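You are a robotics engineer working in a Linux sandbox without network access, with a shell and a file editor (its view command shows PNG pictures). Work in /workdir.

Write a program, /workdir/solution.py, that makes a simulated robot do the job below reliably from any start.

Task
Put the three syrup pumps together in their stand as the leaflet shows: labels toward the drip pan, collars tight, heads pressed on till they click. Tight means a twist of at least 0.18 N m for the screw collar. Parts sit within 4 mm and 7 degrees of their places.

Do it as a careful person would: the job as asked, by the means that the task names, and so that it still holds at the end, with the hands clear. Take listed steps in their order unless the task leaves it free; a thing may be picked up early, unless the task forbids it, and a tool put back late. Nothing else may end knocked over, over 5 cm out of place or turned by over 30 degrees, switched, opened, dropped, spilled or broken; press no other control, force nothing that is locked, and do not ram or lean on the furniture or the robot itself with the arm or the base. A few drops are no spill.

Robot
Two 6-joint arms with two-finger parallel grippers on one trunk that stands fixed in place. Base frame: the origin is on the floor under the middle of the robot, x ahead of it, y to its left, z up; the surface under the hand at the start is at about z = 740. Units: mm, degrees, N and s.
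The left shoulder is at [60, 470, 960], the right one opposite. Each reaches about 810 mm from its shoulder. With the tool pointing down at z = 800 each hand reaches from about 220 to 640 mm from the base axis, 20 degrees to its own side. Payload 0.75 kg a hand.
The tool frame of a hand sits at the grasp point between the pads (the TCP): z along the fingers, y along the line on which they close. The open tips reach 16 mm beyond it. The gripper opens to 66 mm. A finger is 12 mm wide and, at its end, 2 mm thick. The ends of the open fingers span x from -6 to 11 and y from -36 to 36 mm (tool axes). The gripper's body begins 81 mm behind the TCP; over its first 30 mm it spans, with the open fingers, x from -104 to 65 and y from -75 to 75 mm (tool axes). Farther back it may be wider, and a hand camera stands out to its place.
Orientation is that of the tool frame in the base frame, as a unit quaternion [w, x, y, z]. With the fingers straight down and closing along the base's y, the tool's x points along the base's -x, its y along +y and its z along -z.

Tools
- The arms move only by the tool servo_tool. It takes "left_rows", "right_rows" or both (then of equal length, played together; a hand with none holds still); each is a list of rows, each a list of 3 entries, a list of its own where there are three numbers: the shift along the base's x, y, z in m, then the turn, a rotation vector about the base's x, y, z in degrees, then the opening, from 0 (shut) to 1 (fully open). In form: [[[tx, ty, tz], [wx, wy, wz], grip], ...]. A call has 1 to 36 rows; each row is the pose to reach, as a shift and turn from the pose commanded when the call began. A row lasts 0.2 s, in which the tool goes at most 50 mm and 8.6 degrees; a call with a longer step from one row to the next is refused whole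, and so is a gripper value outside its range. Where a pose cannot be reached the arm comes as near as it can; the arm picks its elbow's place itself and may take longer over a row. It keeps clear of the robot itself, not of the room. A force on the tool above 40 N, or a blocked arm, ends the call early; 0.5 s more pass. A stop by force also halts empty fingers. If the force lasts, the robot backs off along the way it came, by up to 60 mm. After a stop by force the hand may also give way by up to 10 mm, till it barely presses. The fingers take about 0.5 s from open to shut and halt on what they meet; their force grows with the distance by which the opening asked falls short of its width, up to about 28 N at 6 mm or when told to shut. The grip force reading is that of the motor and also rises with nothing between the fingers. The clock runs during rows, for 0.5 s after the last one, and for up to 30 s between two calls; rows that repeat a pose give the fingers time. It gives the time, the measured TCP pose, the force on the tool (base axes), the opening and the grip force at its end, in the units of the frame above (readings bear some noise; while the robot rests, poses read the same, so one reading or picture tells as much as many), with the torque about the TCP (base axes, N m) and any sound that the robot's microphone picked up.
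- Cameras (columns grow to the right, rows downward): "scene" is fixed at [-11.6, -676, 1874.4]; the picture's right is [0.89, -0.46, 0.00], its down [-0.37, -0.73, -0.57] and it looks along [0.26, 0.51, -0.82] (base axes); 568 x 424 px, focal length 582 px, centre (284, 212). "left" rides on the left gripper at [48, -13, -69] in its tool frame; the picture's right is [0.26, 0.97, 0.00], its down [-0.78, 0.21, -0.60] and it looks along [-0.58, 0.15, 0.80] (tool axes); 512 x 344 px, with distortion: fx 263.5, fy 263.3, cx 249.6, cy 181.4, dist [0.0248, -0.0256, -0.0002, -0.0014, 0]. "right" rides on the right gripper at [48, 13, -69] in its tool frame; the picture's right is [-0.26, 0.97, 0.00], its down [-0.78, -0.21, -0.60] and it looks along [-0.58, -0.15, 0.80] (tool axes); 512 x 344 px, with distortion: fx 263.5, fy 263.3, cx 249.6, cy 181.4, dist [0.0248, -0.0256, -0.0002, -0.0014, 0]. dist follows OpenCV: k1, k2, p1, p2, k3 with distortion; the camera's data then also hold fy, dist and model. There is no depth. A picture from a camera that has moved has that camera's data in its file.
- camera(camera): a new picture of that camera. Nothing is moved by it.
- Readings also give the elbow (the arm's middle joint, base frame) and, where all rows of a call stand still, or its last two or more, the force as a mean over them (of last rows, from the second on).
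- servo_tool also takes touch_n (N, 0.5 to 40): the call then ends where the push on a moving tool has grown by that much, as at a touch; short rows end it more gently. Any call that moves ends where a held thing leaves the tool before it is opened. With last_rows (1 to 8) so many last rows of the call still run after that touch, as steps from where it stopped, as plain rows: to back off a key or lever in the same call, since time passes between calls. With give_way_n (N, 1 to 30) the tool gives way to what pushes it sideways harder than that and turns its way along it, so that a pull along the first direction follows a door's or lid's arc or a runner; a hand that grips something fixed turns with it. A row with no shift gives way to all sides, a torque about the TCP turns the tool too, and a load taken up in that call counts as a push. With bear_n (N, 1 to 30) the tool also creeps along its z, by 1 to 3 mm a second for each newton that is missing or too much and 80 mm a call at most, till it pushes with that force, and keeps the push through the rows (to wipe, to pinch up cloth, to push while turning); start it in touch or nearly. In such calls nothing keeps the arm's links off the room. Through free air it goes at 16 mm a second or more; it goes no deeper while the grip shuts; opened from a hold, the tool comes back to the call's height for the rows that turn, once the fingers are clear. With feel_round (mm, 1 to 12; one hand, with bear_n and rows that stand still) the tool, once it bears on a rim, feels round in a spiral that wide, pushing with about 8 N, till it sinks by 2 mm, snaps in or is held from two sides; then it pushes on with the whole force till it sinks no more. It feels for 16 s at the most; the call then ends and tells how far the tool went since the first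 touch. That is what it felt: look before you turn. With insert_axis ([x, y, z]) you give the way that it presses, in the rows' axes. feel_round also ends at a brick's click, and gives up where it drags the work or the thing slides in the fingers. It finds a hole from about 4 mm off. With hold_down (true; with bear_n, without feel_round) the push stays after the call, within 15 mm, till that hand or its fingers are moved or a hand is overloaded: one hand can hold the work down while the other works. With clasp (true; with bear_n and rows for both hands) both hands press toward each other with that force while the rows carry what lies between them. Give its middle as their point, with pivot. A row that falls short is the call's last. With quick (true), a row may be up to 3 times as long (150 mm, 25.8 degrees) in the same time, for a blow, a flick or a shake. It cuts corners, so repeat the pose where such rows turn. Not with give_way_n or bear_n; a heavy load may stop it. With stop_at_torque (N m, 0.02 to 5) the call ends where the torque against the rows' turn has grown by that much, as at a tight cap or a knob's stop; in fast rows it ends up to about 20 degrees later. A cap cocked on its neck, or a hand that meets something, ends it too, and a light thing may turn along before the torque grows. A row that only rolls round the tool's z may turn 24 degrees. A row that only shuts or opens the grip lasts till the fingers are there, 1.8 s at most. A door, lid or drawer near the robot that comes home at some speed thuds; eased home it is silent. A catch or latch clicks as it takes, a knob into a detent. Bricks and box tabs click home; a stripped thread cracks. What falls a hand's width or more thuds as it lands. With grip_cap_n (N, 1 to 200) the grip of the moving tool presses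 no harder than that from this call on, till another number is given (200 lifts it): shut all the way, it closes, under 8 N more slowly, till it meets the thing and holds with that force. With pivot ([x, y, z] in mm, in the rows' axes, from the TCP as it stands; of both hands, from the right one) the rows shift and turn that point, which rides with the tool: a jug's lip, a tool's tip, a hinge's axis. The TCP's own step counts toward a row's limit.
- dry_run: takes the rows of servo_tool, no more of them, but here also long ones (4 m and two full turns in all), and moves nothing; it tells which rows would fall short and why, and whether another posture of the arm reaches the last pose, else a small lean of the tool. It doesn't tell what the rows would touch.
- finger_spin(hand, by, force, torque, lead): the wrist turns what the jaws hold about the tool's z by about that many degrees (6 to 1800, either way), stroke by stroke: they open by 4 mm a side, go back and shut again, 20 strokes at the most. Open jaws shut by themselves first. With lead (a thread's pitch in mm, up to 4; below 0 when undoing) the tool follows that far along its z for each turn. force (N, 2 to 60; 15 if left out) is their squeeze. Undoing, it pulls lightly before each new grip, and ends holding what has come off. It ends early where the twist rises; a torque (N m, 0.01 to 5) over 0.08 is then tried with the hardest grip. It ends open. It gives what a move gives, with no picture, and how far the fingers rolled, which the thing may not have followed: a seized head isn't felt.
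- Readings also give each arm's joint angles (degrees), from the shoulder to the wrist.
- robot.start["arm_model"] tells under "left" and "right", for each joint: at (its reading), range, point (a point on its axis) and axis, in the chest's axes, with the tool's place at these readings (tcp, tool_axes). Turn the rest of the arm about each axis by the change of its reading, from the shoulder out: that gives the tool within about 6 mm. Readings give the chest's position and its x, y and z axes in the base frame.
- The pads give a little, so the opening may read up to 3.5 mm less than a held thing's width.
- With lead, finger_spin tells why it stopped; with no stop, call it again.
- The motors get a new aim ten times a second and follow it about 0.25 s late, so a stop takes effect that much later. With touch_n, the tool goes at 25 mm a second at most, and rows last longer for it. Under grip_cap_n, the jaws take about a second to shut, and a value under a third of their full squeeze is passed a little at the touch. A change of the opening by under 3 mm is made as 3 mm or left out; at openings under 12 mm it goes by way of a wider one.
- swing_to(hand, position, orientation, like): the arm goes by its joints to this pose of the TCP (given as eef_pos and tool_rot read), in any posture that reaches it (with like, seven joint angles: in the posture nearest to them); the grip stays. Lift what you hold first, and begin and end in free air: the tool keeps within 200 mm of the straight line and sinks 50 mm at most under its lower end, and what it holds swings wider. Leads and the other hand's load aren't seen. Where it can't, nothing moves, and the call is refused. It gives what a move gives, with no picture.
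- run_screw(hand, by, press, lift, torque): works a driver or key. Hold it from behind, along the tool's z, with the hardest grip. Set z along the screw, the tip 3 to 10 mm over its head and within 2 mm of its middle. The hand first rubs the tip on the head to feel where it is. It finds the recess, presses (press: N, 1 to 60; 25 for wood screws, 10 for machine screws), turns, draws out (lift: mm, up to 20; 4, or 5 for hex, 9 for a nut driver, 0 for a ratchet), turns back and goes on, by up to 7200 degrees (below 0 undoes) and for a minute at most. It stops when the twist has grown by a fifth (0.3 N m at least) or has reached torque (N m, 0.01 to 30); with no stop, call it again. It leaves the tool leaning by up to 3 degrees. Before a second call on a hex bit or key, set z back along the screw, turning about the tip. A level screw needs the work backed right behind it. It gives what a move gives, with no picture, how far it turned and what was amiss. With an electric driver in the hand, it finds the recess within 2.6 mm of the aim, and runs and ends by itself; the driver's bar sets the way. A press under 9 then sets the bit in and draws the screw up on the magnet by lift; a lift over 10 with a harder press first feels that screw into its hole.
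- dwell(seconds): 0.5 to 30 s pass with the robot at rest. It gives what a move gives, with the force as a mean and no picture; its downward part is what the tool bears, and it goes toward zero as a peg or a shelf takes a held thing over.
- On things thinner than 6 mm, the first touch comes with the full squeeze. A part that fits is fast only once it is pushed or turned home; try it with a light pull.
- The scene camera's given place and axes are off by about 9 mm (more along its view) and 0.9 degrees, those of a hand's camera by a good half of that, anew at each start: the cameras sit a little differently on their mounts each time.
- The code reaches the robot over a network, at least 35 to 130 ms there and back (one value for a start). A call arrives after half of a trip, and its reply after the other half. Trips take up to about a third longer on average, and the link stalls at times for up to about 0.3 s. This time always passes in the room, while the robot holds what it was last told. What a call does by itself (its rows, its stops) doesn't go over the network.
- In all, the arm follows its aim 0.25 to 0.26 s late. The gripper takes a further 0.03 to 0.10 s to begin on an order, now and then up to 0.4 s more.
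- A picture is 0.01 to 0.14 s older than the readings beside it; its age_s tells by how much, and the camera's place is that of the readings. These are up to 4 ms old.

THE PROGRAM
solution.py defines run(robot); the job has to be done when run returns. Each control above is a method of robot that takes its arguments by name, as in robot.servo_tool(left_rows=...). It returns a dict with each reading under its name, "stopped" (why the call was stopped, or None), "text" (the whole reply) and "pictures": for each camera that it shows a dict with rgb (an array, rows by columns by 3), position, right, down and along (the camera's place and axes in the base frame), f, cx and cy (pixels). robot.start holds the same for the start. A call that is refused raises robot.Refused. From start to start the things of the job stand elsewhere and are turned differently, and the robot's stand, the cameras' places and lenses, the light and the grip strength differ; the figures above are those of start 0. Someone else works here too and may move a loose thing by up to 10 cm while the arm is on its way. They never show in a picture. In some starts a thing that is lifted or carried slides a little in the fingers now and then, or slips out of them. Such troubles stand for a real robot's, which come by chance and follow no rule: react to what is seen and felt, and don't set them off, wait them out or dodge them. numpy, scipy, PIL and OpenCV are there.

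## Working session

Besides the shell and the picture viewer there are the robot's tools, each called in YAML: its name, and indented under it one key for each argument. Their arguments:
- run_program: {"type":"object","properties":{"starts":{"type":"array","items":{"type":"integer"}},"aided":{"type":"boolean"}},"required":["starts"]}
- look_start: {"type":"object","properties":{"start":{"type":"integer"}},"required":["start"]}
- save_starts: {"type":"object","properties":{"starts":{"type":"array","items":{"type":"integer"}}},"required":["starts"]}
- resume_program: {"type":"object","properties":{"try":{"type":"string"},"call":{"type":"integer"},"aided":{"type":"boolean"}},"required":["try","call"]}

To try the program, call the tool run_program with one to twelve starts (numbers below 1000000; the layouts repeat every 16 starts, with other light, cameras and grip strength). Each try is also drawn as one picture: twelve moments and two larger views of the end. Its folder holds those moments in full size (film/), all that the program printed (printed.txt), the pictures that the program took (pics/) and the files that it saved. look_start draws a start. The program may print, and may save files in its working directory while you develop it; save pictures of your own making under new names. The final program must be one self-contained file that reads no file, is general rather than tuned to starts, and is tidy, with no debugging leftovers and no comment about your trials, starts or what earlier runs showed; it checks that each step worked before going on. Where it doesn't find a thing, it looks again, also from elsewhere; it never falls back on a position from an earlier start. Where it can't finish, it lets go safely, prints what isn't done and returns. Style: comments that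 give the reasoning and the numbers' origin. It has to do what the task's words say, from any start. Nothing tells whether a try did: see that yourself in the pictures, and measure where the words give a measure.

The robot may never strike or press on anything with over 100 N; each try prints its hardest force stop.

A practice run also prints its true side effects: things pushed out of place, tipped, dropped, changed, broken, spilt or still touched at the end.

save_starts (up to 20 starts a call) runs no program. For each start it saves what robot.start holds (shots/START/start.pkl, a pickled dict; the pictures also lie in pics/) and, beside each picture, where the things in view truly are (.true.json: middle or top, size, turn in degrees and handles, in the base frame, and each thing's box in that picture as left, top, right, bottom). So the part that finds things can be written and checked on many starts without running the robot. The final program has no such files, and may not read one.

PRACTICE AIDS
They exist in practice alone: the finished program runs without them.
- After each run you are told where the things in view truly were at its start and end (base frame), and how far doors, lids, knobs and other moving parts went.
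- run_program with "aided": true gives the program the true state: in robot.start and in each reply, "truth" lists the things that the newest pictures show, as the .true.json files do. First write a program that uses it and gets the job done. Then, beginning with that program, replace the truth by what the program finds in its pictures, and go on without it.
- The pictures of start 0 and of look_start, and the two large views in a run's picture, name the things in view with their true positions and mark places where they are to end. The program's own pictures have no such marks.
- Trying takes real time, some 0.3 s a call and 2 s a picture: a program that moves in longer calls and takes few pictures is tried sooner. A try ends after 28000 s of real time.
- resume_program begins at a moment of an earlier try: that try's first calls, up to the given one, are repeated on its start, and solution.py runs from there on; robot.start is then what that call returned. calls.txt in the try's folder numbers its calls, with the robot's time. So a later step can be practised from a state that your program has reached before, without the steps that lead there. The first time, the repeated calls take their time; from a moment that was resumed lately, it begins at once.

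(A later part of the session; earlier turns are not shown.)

```bash
cd /workdir/dev; ls; ls src; wc -l src/*.py; cat build.sh; cat src/00_base.py src/10_kin.py src/20_shapes.py
```

```text
a_fric.py
a_fric2.py
a_fric3.py
base.py
build.sh
cal1.pkl
cal6.pkl
cal8.pkl
camT.pkl
camT2.pkl
close.pkl
eng.py
lib.py
m_left0.png
m_left1.png
m_right0.png
m_right1.png
m_scene0.png
m_scene1.png
mont.py
show.py
src
t1.py
t10.py
t2.py
t3.py
t4.py
t5.py
t6.py
t7.py
t8.py
t9.py
u1.py
u2.py
u3.py
u4.py
u5.py
u6.py
u7.py
u8.py
v.png
v1.png
v2.png
x1.py
x2.py
x3.py
x_fric.py
x_n.py
xc.py
zoom.py
00_base.py
10_kin.py
20_shapes.py
30_view.py
40_world.py
50_arm.py
60_plan.py
70_job.py
90_dev.py
   97 src/00_base.py
   63 src/10_kin.py
  254 src/20_shapes.py
  175 src/30_view.py
  180 src/40_world.py
  117 src/50_arm.py
   76 src/60_plan.py
  172 src/70_job.py
   83 src/90_dev.py
 1217 total
#!/bin/bash
cd /workdir; cat dev/src/[0-9]*.py "$@" > solution.py; python -c "compile(open('solution.py').read(),'s','exec')"
import cv2
import numpy as np
from scipy.spatial.transform import Rotation

# --------------------------------------------------------------------------------------
# Poses: 4 x 4 matrices in mm; turns are rotation vectors in degrees
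# --------------------------------------------------------------------------------------
UP = np.array([0., 0., 1.])


def rot(turn):
    return cv2.Rodrigues(np.radians(np.asarray(turn, float)))[0]


def turn_of(R):
    return np.degrees(Rotation.from_matrix(R[..., :3, :3]).as_rotvec())


def spin(axis, degrees):
    """Poses that turn about a coordinate axis (0, 1, 2), one for each angle."""
    a = np.radians(np.asarray(degrees, float))
    T = np.zeros(a.shape + (4, 4)) + np.eye(4)
    i, j = (axis + 1) % 3, (axis + 2) % 3
    T[..., i, i] = T[..., j, j] = np.cos(a)
    T[..., j, i], T[..., i, j] = np.sin(a), -np.sin(a)
    return T


def frame(place=(0, 0, 0), R=None):
    T = np.eye(4)
    T[:3, 3] = place
    if R is not None:
        T[:3, :3] = R
    return T


def upright(x, y, z, yaw=0.):
    return frame((x, y, z)) @ spin(2, yaw)


def inv(T):
    return np.linalg.inv(T)


def app(T, points):
    return np.asarray(points, float) @ T[:3, :3].T + T[:3, 3]


def shifted(T, by):
    T = T.copy()
    T[..., :3, 3] += by
    return T


def raised(T, by):
    return shifted(T, UP * by)


def nudge(T, d):
    """The pose shifted by d[:3] and turned by d[3:] about its own origin (base axes)."""
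    return frame(T[:3, 3] + d[:3], rot(d[3:]) @ T[:3, :3])


def gap(A, B):
    """What nudges B onto A."""
    return np.r_[A[:3, 3] - B[:3, 3], turn_of(A[:3, :3] @ B[:3, :3].T)]


def norm(v):
    return np.linalg.norm(v, axis=-1)


def unit(v):
    return v / np.maximum(norm(v), 1e-9)[..., None]


def wrap(degrees, period=360.):
    return (degrees + period / 2) % period - period / 2


def yaw_of(T):
    return np.degrees(np.arctan2(T[..., 1, 0] - T[..., 0, 1], T[..., 0, 0] + T[..., 1, 1]))


def tilt_of(T):
    return np.degrees(np.arccos(np.clip(T[..., 2, 2], -1, 1)))


def carry(offset):
    """How a small shift and turn about one point shows at a point that lies `offset` from it."""
    M = np.eye(6)
    M[:3, 3:] = np.radians(np.cross(np.eye(3), offset).T)
    return M


class Trouble(Exception):
    """A step did not work out; the caller looks again and tries anew, or gives up."""


# --------------------------------------------------------------------------------------
# Arm geometry
# --------------------------------------------------------------------------------------
class Linkage:
    """Waist, shoulder, elbow and a wrist whose three axes meet, as robot.start describes them.

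    The left arm mirrors the right one; its signs are flipped so that one set of formulas serves.
    """
    JOINTS = [0, 1, 3, 4, 5, 6]     # the third of the seven readings is no joint

    def __init__(self, start, side):
        model = start['arm_model'][side]
        points = np.array(model['point'])[self.JOINTS]
        way = np.sign(model['axis'][0][2])
        self.signs = np.array([way, 1, 1, way, 1, way])
        self.range = np.sort(np.array(model['range'])[self.JOINTS] * self.signs[:, None], axis=1)
        self.shoulder = points[1] + start['chest position']
        upper = points[2] - points[1]
        self.lengths = norm(np.array([upper, points[4] - points[2], model['tcp'] - points[4]]))
        heading = spin(2, way * model['at'][0])[:3, 0]
        self.crook = np.degrees(np.arctan2(upper @ heading, upper[2])) - model['at'][1]

    def forward(self, q):
        """Tool pose, and a point on each joint's axis with that axis."""
        waist = frame(self.shoulder) @ spin(2, q[0])
        elbow = waist @ spin(1, q[1] + self.crook) @ frame(UP * self.lengths[0]) @ spin(1, q[2] - self.crook)
        wrist = elbow @ frame(UP * self.lengths[1]) @ spin(2, q[3])
        tool = wrist @ spin(1, q[4]) @ spin(2, q[5]) @ frame(UP * self.lengths[2])
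        links = np.array([waist, waist, elbow, wrist, wrist, tool])
        return tool, links[:, :3, 3], links[np.arange(6), :3, [2, 1, 1, 2, 1, 2]]

    def jacobian(self, q, at=None):
        """Shift (mm) and turn (degrees) of the hand at a point, per degree of each joint."""
        tool, points, axes = self.forward(q)
        at = tool[:3, 3] if at is None else at
        return np.vstack([np.radians(np.cross(axes, at - points)).T, axes.T])

    def inverse(self, T):
        """Joint angles with the elbow up and the wrist bent down; a straight elbow if too far."""
        a, b, c = self.lengths
        w = T[..., :3, 3] - c * T[..., :3, 2] - self.shoulder
        q0 = np.degrees(np.arctan2(w[..., 1], w[..., 0]))
        bend = np.arccos(np.clip(((w * w).sum(-1) - a * a - b * b) / (2 * a * b), -1, 1))
        lean = np.arctan2(norm(w[..., :2]), w[..., 2]) - np.arctan2(b * np.sin(bend), a + b * np.cos(bend))
        q1, q2 = np.degrees(lean) - self.crook, np.degrees(bend) + self.crook
        W = spin(1, -q1 - q2) @ spin(2, -q0) @ T
        q3 = np.degrees(np.arctan2(W[..., 1, 2], W[..., 0, 2]))
        q5 = np.degrees(np.arctan2(W[..., 2, 1], -W[..., 2, 0]))
        return np.stack([q0, q1, q2, q3, tilt_of(W), q5], -1)

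    def read(self, reply, side):
        """Joint angles from all readings together: each alone is rounded and a little noisy."""
        q = np.array(reply[side + '_joint angles'])[self.JOINTS] * self.signs
        tool, points, axes = self.forward(q)
        w, x, y, z = reply[side + '_tool_rot']
        read = frame(reply[side + '_eef_pos'], Rotation.from_quat([x, y, z, w]).as_matrix())
        elbow = self.jacobian(q, points[2])[:3] * [1, 1, 0, 0, 0, 0]
        noise = np.repeat([.04, .04, .2, .06, .2], 3)
        A = np.vstack([np.eye(6), self.jacobian(q), elbow]) / noise[:, None]
        b = np.r_[np.zeros(6), gap(read, tool), reply[side + '_elbow'] - points[2]] / noise
        return q + np.linalg.lstsq(A, b, rcond=None)[0]


# --------------------------------------------------------------------------------------
# The parts: sizes in mm from close-up pictures, z from the foot, the front toward -y
# --------------------------------------------------------------------------------------
class Shape:
    """The edges that show in a picture, and the solids that hide things or stand in the way."""

    def __init__(self, step):
        self.step, self.rows, self.boxes, self.cylinders = step, [], [], []

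    def edge(self, points, along, radius=0., out=(0, 0, 0), side=0, faced=False):
        """A rounded edge is given by its core line, its radius and the way that it faces."""
        ones = np.ones((len(points), 1))
        self.rows.append(np.c_[points, along * ones, out * ones, ones * [radius, side, faced, len(self.rows)]])

    def line(self, a, b, *rounding):
        a, b = np.array(a, float), np.array(b, float)
        n = max(2, int(norm(b - a) / self.step))
        self.edge(a + np.outer((np.arange(n) + .5) / n, b - a), unit(b - a), *rounding)

    def rod(self, a, b, radius):
        for side in (-1, 1):
            self.line(a, b, radius, (0, 0, 0), side)

    def ring(self, r, z, rounded=0., up=1):
        n = max(6, int(2 * r / self.step))
        for third in range(3):
            R = spin(2, (np.arange(n) / n + third) * 120)[:, :3, :3]
            self.edge(R @ [r - rounded, 0, z - up * rounded], R[:, :, 1], rounded, R @ unit(np.array([1., 0, up])))

    def rectangle(self, a, b, z, x=0, y=0, cut=0, rounded=0., out=1, up=1, faced=False):
        """A wall's top or foot. A faced one shows only while the wall does, as like meets like."""
        a, b, z = a - out * rounded, b - out * rounded, z - up * rounded
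        for g in (-1, 1):
            for p, q, way in (((cut - a, g * b), (a - cut, g * b), (0, g)), ((g * a, cut - b), (g * a, b - cut), (g, 0))):
                facing = unit(np.r_[np.multiply(way, out), 0 if faced else up])
                self.line(np.r_[p, z] + (x, y, 0), np.r_[q, z] + (x, y, 0), rounded, facing, 0, faced)

    def solid(self, a, b, z0, z1, x=0, y=0):
        self.boxes.append([[x - a, y - b, z0], [x + a, y + b, z1]])

    def posts(self, a, b, z0, z1, x=0, y=0):
        for g, h in ((-1, -1), (-1, 1), (1, -1), (1, 1)):
            self.line((x + g * a, y + h * b, z0), (x + g * a, y + h * b, z1))

    def block(self, a, b, z0, z1, x=0, y=0):
        self.solid(a, b, z0, z1, x, y)
        self.posts(a, b, z0, z1, x, y)
        self.rectangle(a, b, z0, x, y)
        self.rectangle(a, b, z1, x, y)

    def walls(self, a, b, thick, z0, z1, x=0, y=0):
        for g in (-1, 1):
            self.solid(thick / 2, b + thick, z0, z1, x + g * (a + thick / 2), y)
            self.solid(a + thick, thick / 2, z0, z1, x, y + g * (b + thick / 2))

    def column(self, r, z0, z1):
        self.cylinders.append((r, z0, z1))
        self.rod((0, 0, z0 + 1), (0, 0, z1 - 1), r)

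    def done(self):
        self.rows = np.vstack(self.rows)
        self.boxes = np.array(self.boxes, float).reshape(-1, 2, 3)
        corners = np.vstack([self.boxes.reshape(-1, 3)] + [[[-r, -r, a], [r, r, b]] for r, a, b in self.cylinders])
        self.low, self.high = corners.min(0), corners.max(0)
        self.middle, self.reach = (self.low + self.high) / 2, norm(self.high - self.low) / 2
        return self

    def outline(self, eye):
        """Points on the edges that face the eye, their directions and the edge each belongs to."""
        core, along, out = self.rows[:, :3], self.rows[:, 3:6], self.rows[:, 6:9]
        radius, side, faced, group = self.rows[:, 9:].T
        sight = eye - core
        sight -= along * (sight * along).sum(1)[:, None]
        lean = np.minimum(radius / norm(sight), 1)[:, None]
        across = np.cross(along, unit(sight))
        across *= np.where(side, side, np.sign((across * out).sum(1)))[:, None]
        normal = lean * unit(sight) + np.sqrt(1 - lean ** 2) * across
        # A rounded edge is crisp where it is the silhouette; face on, only a tight one shows.
        rim = (side != 0) | ((normal * out).sum(1) > .7)
        points = core + radius[:, None] * np.where(rim[:, None], normal, out)
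        keep = (rim | (radius < 2)) & ((unit(sight) * out).sum(1) > 1.25 * faced - 1.01) & ~self.hides(eye, points)
        return points[keep], along[keep], group[keep].astype(int)

    def hides(self, eye, points, grown=-.3):
        """Which points lie behind the solids, as the eye sees them."""
        length = norm(points - eye)
        ray = (points - eye) / length[:, None]
        ray[np.abs(ray) < 1e-9] = 1e-9
        a, b = (self.boxes[:, 0, None] - grown - eye) / ray, (self.boxes[:, 1, None] + grown - eye) / ray
        spans = list(zip(np.minimum(a, b).max(2), np.maximum(a, b).min(2)))
        for r, z0, z1 in self.cylinders:
            A, B = (ray[:, :2] ** 2).sum(1), ray[:, :2] @ eye[:2]
            half = np.sqrt(np.maximum(B * B - A * (eye[:2] @ eye[:2] - (r + grown) ** 2), 0))
            a, b = (z0 - grown - eye[2]) / ray[:, 2], (z1 + grown - eye[2]) / ray[:, 2]
            spans.append((np.maximum((-B - half) / A, np.minimum(a, b)), np.minimum((half - B) / A, np.maximum(a, b))))
        return np.any([(near < far) & (near < length - 1.2) & (far > 0) for near, far in spans], axis=0)

    def distance(self, points):
        """From each point to the nearest solid; negative inside."""
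        flat = norm(points[..., :2])
        overs = [np.maximum(low - points, points - high) for low, high in self.boxes]
        overs += [np.stack([flat - r, np.maximum(z0 - points[..., 2], points[..., 2] - z1)], -1)
                  for r, z0, z1 in self.cylinders]
        return np.min([norm(np.maximum(o, 0)) + np.minimum(o.max(-1), 0) for o in overs], axis=0)


TABLE, BOARD = 740., 750.       # heights of the table and of the work board on it
FLOOR, RIM = 8., 34.            # the stand's plate, and the top of its pockets
POCKETS = [(-78, 30), (0, 30), (78, 30)]
PAN_PLACE = (0, -36)
NECK, FLANGE = 90., 76.         # a pump hangs in the neck by the underside of its flange


def stand_shape():
    s = Shape(5.)
    s.solid(119.5, 69.5, .5, FLOOR - .5)
    s.rectangle(120, 70, FLOOR, cut=2, rounded=1.5)
    s.rectangle(120, 70, 0, cut=2, rounded=1.5, up=-1)
    for x, y in POCKETS:
        s.walls(25.9, 25.9, 5.8, FLOOR, 33.6, x, y)
        s.rectangle(25.7, 25.7, 33.7, x, y)
        s.rectangle(31.8, 31.8, 33.7, x, y)
        s.posts(31.6, 31.6, FLOOR, RIM, x, y)
    s.walls(96, 24.9, 4.6, FLOOR, 13, *PAN_PLACE)
    for z in (8.4, 13.1):
        s.rectangle(95.9, 24.8, z, *PAN_PLACE, out=-1, faced=True)
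        s.rectangle(100.7, 29.6, z, *PAN_PLACE, faced=True)
    return s.done()


def bottle_shape():
    s = Shape(2.5)
    r, half, shoulder = 4., 25., 70.
    a = half - r
    s.solid(half - 1, half - 1, 1, shoulder - 1)
    for R in spin(2, [0, 90, 180, 270])[:, :3, :3]:
        s.line(R @ [a, a, r], R @ [a, a, shoulder - r], r, R @ [.707, .707, 0])
        s.line(R @ [a, -a, r], R @ [a, a, r], r, R @ [.707, 0, -.707])
        s.line(R @ [a, -a, shoulder - r], R @ [a, a, shoulder - r], r, R @ [.707, 0, .707])
    s.cylinders.append((13, shoulder, NECK))
    s.rod((0, 0, 74), (0, 0, 88), 13.9)     # over the thread
    s.ring(13.1, NECK)
    s.ring(8.2, NECK)
    return s.done()


def pan_shape():
    s = Shape(4.)
    s.solid(95, 23.5, 0, 1)
    s.walls(94, 22.7, 1, 0, 19.6)
    s.rectangle(94.8, 23.3, 19.8, cut=4)
    s.rectangle(95, 23.4, .3, cut=4)
    return s.done()


def grate_shape():
    s = Shape(3.)
    s.solid(90, 19.7, 0, 11.5)
    s.posts(90, 19.7, 0, 11.5)
    s.rectangle(90, 19.7, 11.5)
    for y in (-19.7, 19.7):
        s.line((-90, y, .7), (90, y, .7))
    s.solid(13.6, 5.1, 11.5, 27.8)
    s.posts(13.7, 5.2, 12, 27)
    s.rectangle(14, 5.5, 28.2, rounded=1.6)
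    return s.done()


def pump_shape():
    s = Shape(1.5)
    s.column(3.1, 0, 58)
    s.column(7.2, 63, FLANGE)
    s.ring(7.3, 63)
    s.cylinders.append((12.8, FLANGE, 78))
    s.ring(12.9, 78.1)
    s.column(6.9, 78, 92)
    s.ring(5.5, 94.3)
    s.column(3.5, 94, 108)
    s.ring(3.5, 108, .4)
    return s.done()


def rack_shape():
    s = Shape(4.)
    s.block(85, 22, 76, 84)
    s.block(85, 30, 0, 3.5)
    for x in (-81, 81):
        s.solid(4, 22, 4, 76, x)
        s.posts(4, 22, 4, 76, x)
    return s.done()


def collar_shape():
    s = Shape(1.5)
    s.column(17.9, 0, 18)
    s.ring(18, 0)
    s.ring(17.8, 18)
    s.ring(7.3, 18.4)
    return s.done()


def head_shape():
    s = Shape(1.5)
    s.cylinders += [(12.2, 0, 19.5), (10.5, 19.5, 21.8)]
    s.rod((0, 0, 1), (0, 0, 19), 12.2)
    s.ring(12.2, 0)
    s.ring(12.2, 22, 2.8)
    s.rod((0, -14, 17.1), (0, -44, 17.4), 2.7)
    s.rod((0, -46.5, 15.8), (0, -50, 11.3), 2.6)
    s.solid(2, 20, 15, 19, 0, -32)
    return s.done()


def board_shape():
    s = Shape(10.)
    s.solid(150, 400, -10, 0)
    s.rectangle(150, 400, 0)
    return s.done()


SHAPES = {'stand': stand_shape(), 'bottle': bottle_shape(), 'pan': pan_shape(), 'grate': grate_shape(),
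          'pump': pump_shape(), 'rack': rack_shape(), 'collar': collar_shape(), 'head': head_shape(),
          'board': board_shape()}

# The fingers in the tool frame: a wedge that thickens from its tip up.
TIP = 14.66
SECTIONS = np.array([   # height over the tip; x from, to; y from, to (outward from the pad)
    [0, -1.8, 7.97, .05, 2.47],
    [20, -8.8, 12.1, 1.9, 10.9],
    [42, -16.6, 16.6, 4., 20.2],
    [64, -24.3, 24., 6., 26.],
    [80, -30., 28., 7.5, 36.]])


def finger_edges(width):
    """The three crisp edges of each finger, which tie the camera to the fingertips."""
    s = Shape(1.5)
    (_, back, front, inner, outer), (h, back2, front2, inner2, outer2) = SECTIONS[[0, 2]]
    for g in (-1, 1):
        def at(x, y, height):
            return x, g * (width / 2 + y), TIP - height
        s.line(at(back + 1, inner, 0), at(front - 1, inner, 0))
        s.line(at(front, outer, 0), at(front2, outer2, h))
        s.line(at(back, inner, 0), at(back2, inner2, h))
    s.solid(1, 1, -200, -199)
    return s.done()


def finger_sections(width):
    """Corners of the fingers' cross-sections: finger, section, corner, xyz."""
    return np.array([[[(x, g * (width / 2 + y), TIP - h) for x in (x0, x1) for y in (y0, y1)]
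                      for h, x0, x1, y0, y1 in SECTIONS] for g in (-1, 1)])
```

```bash
cd /workdir/dev; cat src/30_view.py src/40_world.py
```

```text
# --------------------------------------------------------------------------------------
# Fitting a shape to one picture
# --------------------------------------------------------------------------------------
FAINT = .03     # a step of 3 % in brightness per pixel counts as half an edge; grain stays below


def edge_field(logged, faint=FAINT):
    """Edge strength (0 to 1) times cosine and sine of twice the edge's angle, for each pixel."""
    gx, gy = (cv2.Sobel(logged, cv2.CV_32F, *order, scale=1 / 8) for order in ((1, 0), (0, 1)))
    ones = np.ones((1, 3), np.float32)
    xx, yy, xy = (cv2.transform(product, ones) for product in (gx * gx, gy * gy, gx * gy))
    total = xx + yy + faint ** 2
    return cv2.merge([(xx - yy) / total, 2 * xy / total])


def doubled(normal):
    return np.c_[normal[:, 0] ** 2 - normal[:, 1] ** 2, 2 * normal[:, 0] * normal[:, 1]].astype(np.float32)


def pick(image, x, y):
    return cv2.remap(image, x.astype(np.float32), y.astype(np.float32), cv2.INTER_LINEAR,
                     borderMode=cv2.BORDER_REPLICATE)


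def camera_pose(picture):
    axes = np.array([picture['right'], picture['down'], picture['along']]).T
    return frame(picture['position'], Rotation.from_matrix(axes).as_matrix())


class View:
    """One picture from a hand, with the joint angles and the opening at which it was taken."""

    def __init__(self, picture, side, q, width):
        self.side, self.q, self.width = side, q, width
        self.K = np.array([[picture['f'], 0, picture['cx']], [0, picture.get('fy', picture['f']), picture['cy']],
                           [0, 0, 1]])
        self.rgb = cv2.undistort(picture['rgb'], self.K, np.array(picture.get('dist', np.zeros(5)), float))
        # In logarithms an edge counts by its contrast, whatever the light; 40 keeps dark grain small.
        self.logged = np.log(cv2.GaussianBlur(self.rgb.astype(np.float32), (0, 0), .6) + 40)
        self.field = None
        self.mask()

    def mask(self, mount=None):
        """Leave out the picture's border and, given the camera's pose on the hand, the fingers."""
        self.free = np.zeros(self.rgb.shape[:2], np.uint8)
        self.free[5:-5, 5:-5] = 1
        for finger in [] if mount is None else finger_sections(self.width):
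            for pair in zip(finger, finger[1:]):
                hull = cv2.convexHull(np.round(self.project(mount, np.vstack(pair))).astype(np.int32))
                cv2.fillConvexPoly(self.free, hull, 0)
                cv2.polylines(self.free, [hull], True, 0, 8)

    def project(self, camera, points):
        p = (points - camera[:3, 3]) @ camera[:3, :3]
        return p[:, :2] / np.maximum(p[:, 2:], 5) * np.diag(self.K)[:2] + self.K[:2, 2]

    def shows(self, camera, points):
        u, v = np.clip(np.round(self.project(camera, points)), 0, np.array(self.free.shape[::-1]) - 1).astype(int).T
        return (self.free[v, u] > 0) & ((points - camera[:3, 3]) @ camera[:3, 2] > 20)

    def unhidden(self, camera, points, others):
        seen = self.shows(camera, points)
        for shape, pose in others:
            back = inv(pose)
            if seen.any():
                seen[seen] = ~shape.hides(app(back, camera[:3, 3]), app(back, points[seen]), grown=.7)
        return seen

    def colours(self, camera, points):
        u = self.project(camera, points)
        return pick(self.rgb, u[:, :1], u[:, 1:])[:, 0].astype(float)

    def steps(self, u, normal, span):
        """Offset along the normal, and strength, of the likeliest edge near each point."""
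        reach = int(2 * span + 2)
        k = np.arange(-reach - 1, reach + 1.1, .5)
        lines = u[:, None] + normal[:, None] * k[:, None]
        aside = (normal[:, ::-1] * [1.5, -1.5])[:, None]
        profile = sum(pick(self.logged, *np.moveaxis(lines + g * aside, -1, 0)) for g in (-1, 0, 1)) / 3
        slope = norm(profile[:, 3:] - profile[:, :-3]) / 1.5
        before, at, after = slope[:, :-2], slope[:, 1:-1], slope[:, 2:]
        offset = k[2:-3] + .25 + .25 * np.clip((after - before) / np.maximum(2 * at - after - before, 1e-6), -1, 1)
        strength = ((at >= before) & (at > after)) * at ** 2 / (at ** 2 + FAINT ** 2)
        best = np.arange(len(u)), (strength / (1 + (offset / span) ** 2)).argmax(1)
        return offset[best], strength[best]


class Fit:
    """Where a shape lies in a view, given a guess of its pose and that guess's covariance.

    `move` nudges the guess onto the picture; `weight` and `pull` are the picture's own part
    of the normal equations; `share` of the `count` visible edge points lie on an edge.
    """

    def __init__(self, view, camera, shape, pose, cover, others=()):
        self.view, self.camera, self.shape, self.pose, self.others = view, camera, shape, pose, others
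        self.move, self.share, self.count = np.zeros(6), 0., 0
        if not self.choose():
            return
        doubt = np.sqrt(np.einsum('nai,ij,naj->', self.motion, cover, self.motion) / self.count)
        if doubt > 2.5:
            self.search(cover, doubt)
        stiff = np.linalg.inv(cover)
        for span, anew in ((3., doubt > 2.5), (2., False), (1.4, doubt > 1), (1., False), (.8, False)):
            if anew and not self.choose():
                return
            self.align(stiff, span)

    def choose(self):
        """Take up to 300 of the edge points that can be seen at the present pose."""
        pose = nudge(self.pose, self.move)
        points, along, group = self.shape.outline(app(inv(pose), self.camera[:3, 3]))
        seen = np.flatnonzero(self.view.unhidden(self.camera, app(pose, points), self.others))
        self.seen = len(seen) / max(len(points), 1)
        seen = seen[::len(seen) // 300 + 1]
        self.points, self.along, self.group, self.count = points[seen], along[seen], group[seen], len(seen)
        if self.count < 15:
            self.count = 0
            return False
        self.place()
        return True

    def place(self):
        """Where the points fall in the picture, and how they move there with the pose."""
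        pose = nudge(self.pose, self.move)
        world = app(pose, self.points)
        self.u = self.view.project(self.camera, world)
        tangent = unit(self.view.project(self.camera, app(pose, self.points + .2 * self.along)) - self.u)
        self.normal = tangent[:, ::-1] * [1, -1]
        R = self.camera[:3, :3]
        p = (world - self.camera[:3, 3]) @ R
        self.scale = self.view.K[0, 0] / p[:, 2]
        slide = (R.T[:2] - (p[:, :2] / p[:, 2:])[..., None] * R[:, 2]) * self.scale[:, None, None]
        self.motion = np.concatenate([slide, np.radians(np.cross((world - pose[:3, 3])[:, None], slide))], axis=2)

    def search(self, cover, doubt):
        """Try many poses on a blurred edge picture, then ever more finely round the best."""
        view = self.view
        if view.field is None:
            view.field = edge_field(view.logged) * view.free[..., None]
        rng = np.random.default_rng(0)
        root = np.linalg.cholesky(cover).T
        best, spread = np.zeros((1, 6)), 1.3
        while True:
            few = slice(None, None, self.count // 120 + 1)
            count = 3000 if doubt * spread > 8 else 600
            tries = best[rng.integers(len(best), size=count)] + spread * rng.standard_normal((count, 6))
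            u = self.u[few] + ((tries @ root - self.move) @ self.motion[few].reshape(-1, 6).T).reshape(count, -1, 2)
            blur = np.clip(doubt * spread / 7, 1., 4.)
            found = pick(cv2.GaussianBlur(view.field, (0, 0), blur), u[..., 0], u[..., 1])
            score = (found * doubled(self.normal[few])).sum(2).mean(1) - .002 * (tries ** 2).sum(1)
            best = tries[np.argsort(-score)[:12]]
            self.move = best[0] @ root
            self.place()
            if doubt * spread < 3:
                return
            spread /= 2.5

    def align(self, stiff, span):
        offset, strength = self.view.steps(self.u, self.normal, span)
        J = np.einsum('na,nai->ni', self.normal, self.motion)
        offset = offset + J @ self.move
        for _ in range(3):
            miss = offset - J @ self.move
            trust = strength / (1 + (miss / (.7 * span)) ** 2)
            # All points of one edge share its errors: 0.3 px in the picture, 0.12 mm in the model.
            company = np.bincount(self.group, trust)[self.group]
            w = trust / (.5 ** 2 + company * (.3 ** 2 + (.12 * self.scale) ** 2))
            self.weight, self.pull = J.T @ (J * w[:, None]), J.T @ (w * offset)
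            self.move = np.linalg.solve(self.weight + stiff, self.pull)
        self.hit = strength * (np.abs(offset - J @ self.move) < .8 + .25 * self.scale)
        self.share = self.hit.mean()
        self.place()


# --------------------------------------------------------------------------------------
# What the program believes: the arms' reading errors and the pose of each thing
# --------------------------------------------------------------------------------------
class Thing:
    def __init__(self, kind, slot):
        self.kind = self.name = kind
        self.shape, self.slot = SHAPES[kind], slot
        self.pose = np.eye(4)       # in the base frame, or in the tool frame while it is held
        self.holder = None          # the side of the hand that holds it
        self.base = None            # the thing that it sits in or on


class Body:
    """One arm's geometry with the errors of its readings.

    The errors are an offset for each joint, a shift of the whole arm, the camera's shift and
    turn on its mount, and a small part of the joint offsets that wanders with the posture.
    """
    OFFSETS, SHIFT, MOUNT, WANDER = slice(0, 6), slice(6, 9), slice(9, 15), slice(15, 21)
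    # The hand lies "mostly 2 to 6 degrees" off, most of it at the wrist; the camera is
    # off by some mm, more along its view, and by half a degree.
    DOUBT = np.array([1, 1.2, 1.5, 2.5, 2.5, 2.5, 5, 5, 6, 3.5, 3.5, 9, .5, .5, .5] + [.06] * 6)

    def __init__(self, start, side, slot):
        self.side, self.slot = side, slot
        self.links = Linkage(start, side)
        self.errors = np.zeros(21)
        self.q = self.seen_at = self.links.read(start, side)
        self.nominal = inv(self.links.forward(self.q)[0]) @ camera_pose(start['pictures'][side])

    @property
    def offsets(self):
        return self.errors[self.OFFSETS] + self.errors[self.WANDER]

    @property
    def mount(self):
        d = self.errors[self.MOUNT]
        return self.nominal @ frame(d[:3], rot(d[3:]))

    def tool(self, q=None):
        """Where the tool truly is at these readings."""
        return shifted(self.links.forward((self.q if q is None else q) + self.offsets)[0], self.errors[self.SHIFT])

    def solve(self, T):
        """The readings at which the tool truly has this pose."""
        return self.links.inverse(shifted(T, -self.errors[self.SHIFT])) - self.offsets


class World:
    """A Kalman filter over both arms' errors and all things' poses, fed by the edges in pictures."""
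    FOUND = .45     # the share of a thing's edges that must show for it to count as seen

    def __init__(self, start):
        self.bodies = {side: Body(start, side, slice(21 * i, 21 * i + 21)) for i, side in enumerate(('left', 'right'))}
        self.things = []
        self.P = np.diag(np.tile(Body.DOUBT, 2) ** 2)

    def add(self, kind, pose, doubt):
        n = len(self.P)
        self.P = np.pad(self.P, (0, 6))
        thing = Thing(kind, slice(n, n + 6))
        self.things.append(thing)
        self.put(thing, pose, doubt)
        return thing

    def put(self, thing, pose, doubt, holder=None):
        """Start a thing afresh at a pose, with these standard deviations of shift and turn."""
        thing.pose, thing.holder = pose, holder
        self.P[thing.slot], self.P[:, thing.slot] = 0, 0
        self.P[thing.slot, thing.slot] = np.diag(np.square(doubt))

    def all(self, kind):
        return [thing for thing in self.things if thing.kind == kind]

    def where(self, thing):
        return self.bodies[thing.holder].tool() @ thing.pose if thing.holder else thing.pose

    def load_of(self, thing):
        """The thing and all that sits on it."""
        return [thing] + [t for other in self.things if other.base is thing for t in self.load_of(other)]

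    def loosen(self, thing, doubt):
        """The thing may have moved by so much, and what sits on it along with it."""
        G = np.zeros((len(self.P), 6))
        for other in self.load_of(thing):
            G[other.slot] = carry(other.pose[:3, 3] - thing.pose[:3, 3]) * doubt
        self.P += G @ G.T

    def hand_motion(self, body, q, at):
        """How the errors shift and turn the hand at a point."""
        H = np.zeros((6, len(self.P)))
        own = H[:, body.slot]
        own[:, body.OFFSETS] = own[:, body.WANDER] = body.links.jacobian(q + body.offsets, at - body.errors[body.SHIFT])
        own[:3, body.SHIFT] = np.eye(3)
        return H

    def mount_motion(self, body, camera, at):
        H = np.zeros((6, len(self.P)))
        H[:, body.slot][:, body.MOUNT] = carry(at - camera[:3, 3]) @ np.kron(np.eye(2), camera[:3, :3])
        return H

    def camera(self, view):
        body = self.bodies[view.side]
        return body.tool(view.q) @ body.mount

    def fit(self, view, shape, pose, doubt=np.zeros(6), thing=None):
        """Fit a shape at a pose: a known thing's, or a guess with its own doubt."""
        body, camera, at = self.bodies[view.side], self.camera(view), pose[:3, 3]
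        H = -self.hand_motion(body, view.q, at) - self.mount_motion(body, camera, at)
        if thing and thing.holder:
            holder = self.bodies[thing.holder]
            H += self.hand_motion(holder, holder.q, at)
            H[:, thing.slot] = np.kron(np.eye(2), holder.tool()[:3, :3])
        elif thing:
            H[:, thing.slot] = np.eye(6)
        cover = H @ self.P @ H.T + np.diag(np.square(doubt) + 1e-4)
        fit = Fit(view, camera, shape, pose, cover, self.in_front(camera, shape, pose, thing))
        fit.H = H
        return fit

    def in_front(self, camera, shape, pose, but=None):
        """The things that may hide some of a shape from a camera."""
        def cone(shape, pose):
            sight = app(pose, shape.middle) - camera[:3, 3]
            return unit(sight), np.arcsin(min(shape.reach / norm(sight), 1))
        axis, half = cone(shape, pose)
        others = [(t.shape, self.where(t)) for t in self.things if t is not but]
        return [other for other, (a, h) in zip(others, (cone(*o) for o in others))
                if np.arccos(np.clip(a @ axis, -1, 1)) < half + h]

    def update(self, H, weight, pull):
        PH = self.P @ H.T
        gain = PH @ np.linalg.inv(np.eye(len(H)) + weight @ H @ PH)
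        change = gain @ pull
        self.P -= gain @ weight @ PH.T
        self.P = (self.P + self.P.T) / 2
        for body in self.bodies.values():
            body.errors += change[body.slot]
        for thing in self.things:
            thing.pose = nudge(thing.pose, change[thing.slot])

    def pin(self, thing, pose, doubt):
        """Take it as known that the thing has this pose, to within these standard deviations."""
        weight = np.diag(1 / np.square(doubt))
        self.update(np.eye(len(self.P))[thing.slot], weight, weight @ gap(pose, thing.pose))

    def see_fingers(self, view):
        """The fingers' outline tells how the camera sits on the hand."""
        body = self.bodies[view.side]
        view.mask()
        H = -self.mount_motion(body, body.mount, np.zeros(3))
        fit = Fit(view, body.mount, finger_edges(view.width), np.eye(4), H @ self.P @ H.T + 1e-4 * np.eye(6))
        view.field = None
        if fit.share > .7:
            self.update(H, fit.weight, fit.pull)
        return fit.share

    def see(self, view):
        """Correct everything by one picture; gives the fit of each thing that it should show."""
        body = self.bodies[view.side]
        # The wandering part is forgotten over some 25 degrees of travel, and a little at each picture.
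        keep = min(.97, np.exp(-norm(view.q - body.seen_at) / 25))
        body.seen_at = view.q
        wander = np.arange(len(self.P))[body.slot][body.WANDER]
        body.errors[body.WANDER] *= keep
        self.P[wander] *= keep
        self.P[:, wander] *= keep
        self.P[wander, wander] += (1 - keep ** 2) * body.DOUBT[body.WANDER] ** 2
        view.mask(body.mount)
        fits = {}
        # Large things first: they steady the camera's pose for the small ones.
        for thing in sorted(self.things, key=lambda t: (t.kind == 'board', -t.shape.reach)):
            fit = self.fit(view, thing.shape, self.where(thing), thing=thing)
            if fit.count:
                fits[thing] = fit
                if fit.share > self.FOUND:
                    self.update(fit.H, fit.weight, fit.pull)
        return fits
```

```bash
cd /workdir/dev; cat src/50_arm.py src/60_plan.py
```

```text
# --------------------------------------------------------------------------------------
# Moving a soft arm to within a fraction of a millimetre
# --------------------------------------------------------------------------------------
OPEN = 66.


class Slipped(Trouble):
    """The held thing has left the fingers."""


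class Arm:
    """Aims each joint past its target by what sag and friction will take away again."""
    STIFFNESS = np.radians([200, 285, 227, 60, 60, 20])     # N m per degree

    def __init__(self, robot, body):
        self.robot, self.body, self.side, self.links = robot, body, body.side, body.links
        self.aim = body.q.copy()            # the commanded pose, as joint angles
        self.bias = -self.sag(body.q)       # the part of the lag that no model explains
        self.way = np.zeros(6)              # how each joint last moved
        self.opening = OPEN
        self.held = None
        self.take(robot.start)

    def take(self, reply):
        self.body.q = self.links.read(reply, self.side)
        self.width = reply[self.side + '_gripper_width']
        self.reply = reply

    def stretch(self, q):
        a, b = self.links.lengths[:2] * np.sin(np.radians([q[1] + self.links.crook, q[1] + q[2]]))
        return (a + b - 450) / 100

    def sag(self, q):
        return np.array([0, -.58, .1, 0, 0, 0]) * self.stretch(q)

    def friction(self, q):
        """Half of each joint's dead band, taken a little small so that a reversal never overshoots."""
        return .85 * np.array([.27, .77 + .16 * self.stretch(q), .3, .15, .08, .3])

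    def follow(self, path, force=0., **options):
        """Run through joint angles, one to a row, and end pushing down with a force."""
        aims, last = [self.aim], self.body.q
        for i, q in enumerate(path):
            moving = np.abs(q - last) > .06
            self.way, last = np.where(moving, np.sign(q - last), self.way), np.where(moving, q, last)
            push = np.degrees(self.links.jacobian(q)[2]) * -1e-3 * np.ravel(force)[min(i, np.size(force) - 1)]
            aim = q + self.bias + self.sag(q) + self.friction(q) * self.way + push / self.STIFFNESS
            step = gap(self.links.forward(aim)[0], self.links.forward(aims[-1])[0])
            parts = int(max(norm(step[:3]) / 42, norm(step[3:]) / 7.2)) + 1     # a row's limits: 50 mm, 8.6 degrees
            aims += list(np.linspace(aims[-1], aim, parts + 1)[1:])
        # The robot solves for its joints anew only when 0.4 degrees or 1 mm are missing;
        # a last row that rolls by more than that makes it take up the whole aim.
        aims.insert(-1, aims[-1] - [0, 0, 0, 0, 0, .85 * (self.way[5] or 1)])
        for i in range(1, len(aims), 36):
            self.send(aims[i:i + 36], **options)

    def send(self, aims, **options):
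        here = self.links.forward(self.aim)[0]
        steps = [gap(self.links.forward(aim)[0], here) for aim in aims]
        rows = [[(d[:3] / 1000).tolist(), d[3:].tolist(), self.opening / OPEN] for d in steps]
        self.take(self.robot.servo_tool(**{self.side + '_rows': rows}, **options))
        self.aim = aims[-1]
        stopped = self.reply['stopped']
        if stopped:
            self.resume('measured one' in stopped)
            raise Trouble(stopped)

    def resume(self, at_rest=False):
        """After a stop or one of the robot's own routines, the command is near where the arm is."""
        q = self.body.q
        self.aim, self.way = q + (0 if at_rest else self.bias + self.sag(q)), np.zeros(6)

    def set_fingers(self, opening, **options):
        self.opening = min(opening, OPEN)
        self.send([self.aim], **options)

    def pose(self):
        return self.body.tool()

    def glide(self, goal, pace=6., learn=True, **options):
        """A straight move at `pace` mm a row, slowing at the end so that the joints do not swing on."""
        start = self.pose()
        d = gap(goal, start)
        rows = int(max(norm(d[:3]) / pace, norm(d[3:]) / 3)) + 1
        shares = np.sin(np.linspace(0, np.pi / 2, rows + rows // 2 + 1)[1:])
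        path = self.body.solve(np.array([nudge(start, d * share) for share in shares]))
        self.follow(path, **options)
        if learn:
            self.learn(path[-1])

    def learn(self, wanted):
        # Each move ends 0.1 to 0.2 degrees astray by chance, so a small miss is only half believed.
        miss = wanted - self.body.q
        self.bias += np.clip(miss, -2, 2) * np.where(np.abs(miss) > .35, .85, .5)

    def miss(self, goal, point=(0, 0, 0)):
        """How far a point of the hand is from where it should be, and the turn that is missing."""
        here = self.pose()
        return np.r_[app(goal, point) - app(here, point), gap(goal, here)[3:]]

    def settle(self, goal, within=1., point=(0, 0, 0), tries=5):
        """Come down to a pose until a point of the hand is within so many mm sideways.

        Each joint takes a short run-up the way it will go on, so its friction has no slack left.
        """
        q = self.body.solve(goal)
        back = self.body.solve(raised(goal, 6)) - q
        back = np.sign(back + 1e-3) * np.maximum(np.abs(back), .35)
        for _ in range(tries):
            self.follow([q + back * share for share in (1, 1, .5, .15, 0)])
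            self.learn(q)
            miss = self.miss(goal, point)
            if norm(miss[:2]) < within and abs(miss[2]) < 2 and norm(miss[3:]) < 1:
                return True
        return False


# --------------------------------------------------------------------------------------
# Planning: what the arms reach, what the hands would touch, where to grip
# --------------------------------------------------------------------------------------
def lattice(*axes):
    return np.stack(np.meshgrid(*axes, indexing='ij'), -1).reshape(-1, len(axes))


def hand_balls(width):
    """The hand as balls (x, y, z, radius) in the tool frame."""
    corners = finger_sections(width)
    fingers = [a + (b - a) * share for finger in corners for a, b in zip(finger, finger[1:]) for share in (0, .5)]
    fingers = np.vstack([np.vstack([c, (c[:2] + c[2:]) / 2]) for c in fingers])
    palm = lattice(np.linspace(-92, 53, 7), np.linspace(-63, 63, 6), [-95])
    rest = [[57, 15, -81, 19], [57, -15, -81, 19], [0, 0, -150, 55], [-70, 0, -135, 40], [0, 0, -200, 50]]
    return np.vstack([np.pad(fingers, ((0, 0), (0, 1))), np.c_[palm, np.full(len(palm), 15)], rest])


def thing_balls(shape):
    """A thing as points on its outside."""
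    points = [lattice(*(np.linspace(a, b, int((b - a) / 25) + 2) for a, b in box.T)) for box in shape.boxes]
    for r, z0, z1 in shape.cylinders:
        rim = spin(2, np.arange(6) * 60)[:, :3, 0] * r
        points += [rim + UP * z for z in np.linspace(z0, z1, int((z1 - z0) / 20) + 2)]
    return np.pad(np.vstack(points), ((0, 0), (0, 1)))


def room(poses, balls, obstacles, far=40.):
    """For each pose of the balls, the least distance to the obstacles or the table, up to `far`."""
    points = np.einsum('nij,bj->nbi', poses[:, :3, :3], balls[:, :3]) + poses[:, None, :3, 3]
    radii = np.broadcast_to(balls[:, 3], points.shape[:2])
    least = np.minimum(points[..., 2] - radii - TABLE, far)
    for shape, pose in obstacles:
        local = (points - pose[:3, 3]) @ pose[:3, :3]
        near = np.maximum(shape.low - local, local - shape.high).max(-1) - radii < far
        if near.any():
            least[near] = np.minimum(least[near], shape.distance(local[near]) - radii[near])
    return least.min(1)


def strain(body, poses):
    """How awkward the arm is at each pose: about 0 at ease, infinite out of range.

    A nearly straight elbow or wrist turns the joints' friction into large errors of the hand.
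    """
    q = body.solve(poses)
    bend = np.minimum(q[..., 2], q[..., 2] + body.offsets[2]) - body.links.crook
    inside = ((q > body.links.range[:, 0] + 7) & (q < body.links.range[:, 1] - 7)).all(-1)
    inside &= (bend > 17) & (q[..., 2] < 160) & (q[..., 4] > 17) & (np.abs(q[..., 3]) < 100)
    cost = (np.maximum(55 - bend, 0) / 25) ** 2 + (np.maximum(40 - q[..., 4], 0) / 20) ** 2 + (q[..., 3] / 70) ** 2
    return np.where(inside, cost + (q[..., 5] / 200) ** 2, np.inf)


class Grips:
    """Ways to hold a thing: the tool's pose in its frame, the width gripped, the opening beforehand."""
    PAD = (3., 0., 8.)      # the middle of the pads' lower ends, in the tool frame

    def __init__(self, spots, tilts=(0, 10, 20, 28, 36, 44, -12)):
        rows = [(upright(x, y, z, yaw) @ spin(1, 180 - tilt) @ frame(np.negative(self.PAD)), width, slack, cost)
                for x, y, z, yaws, width, slack, cost in spots for yaw in yaws for tilt in tilts]
        self.poses, self.widths, slack, self.costs = (np.array(column) for column in zip(*rows))
        self.openings = np.minimum(self.widths + slack, OPEN)


AROUND = np.arange(0, 360, 15)
GRIPS = {
    'bottle': Grips([(0, 0, 81, AROUND, 26, 18, 0)]),
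    # Round the whole pan the rear finger would meet the bottles, so it is pinched by a wall.
    'pan': Grips([(x, y, 13, (0, 180), 1.5, 16, abs(x) / 40) for x in (-35, 0, 35) for y in (-23.3, 23.3)]),
    'grate': Grips([(0, 0, 22, (0, 180), 10, 16, 0), (0, 0, 22, (90, 270), 30, 16, .5)]),
    'pump': Grips([(0, 0, 88, AROUND, 13.4, 16, 0)]),
    'collar': Grips([(0, 0, 11, AROUND, 36, 16, 0)]),
    # The fingers keep 55 degrees or more away from the spout.
    'head': Grips([(0, 0, 13, [a + b for a in (90, 270) for b in range(-35, 36, 14)], 24.6, 16, 0)]),
}
```

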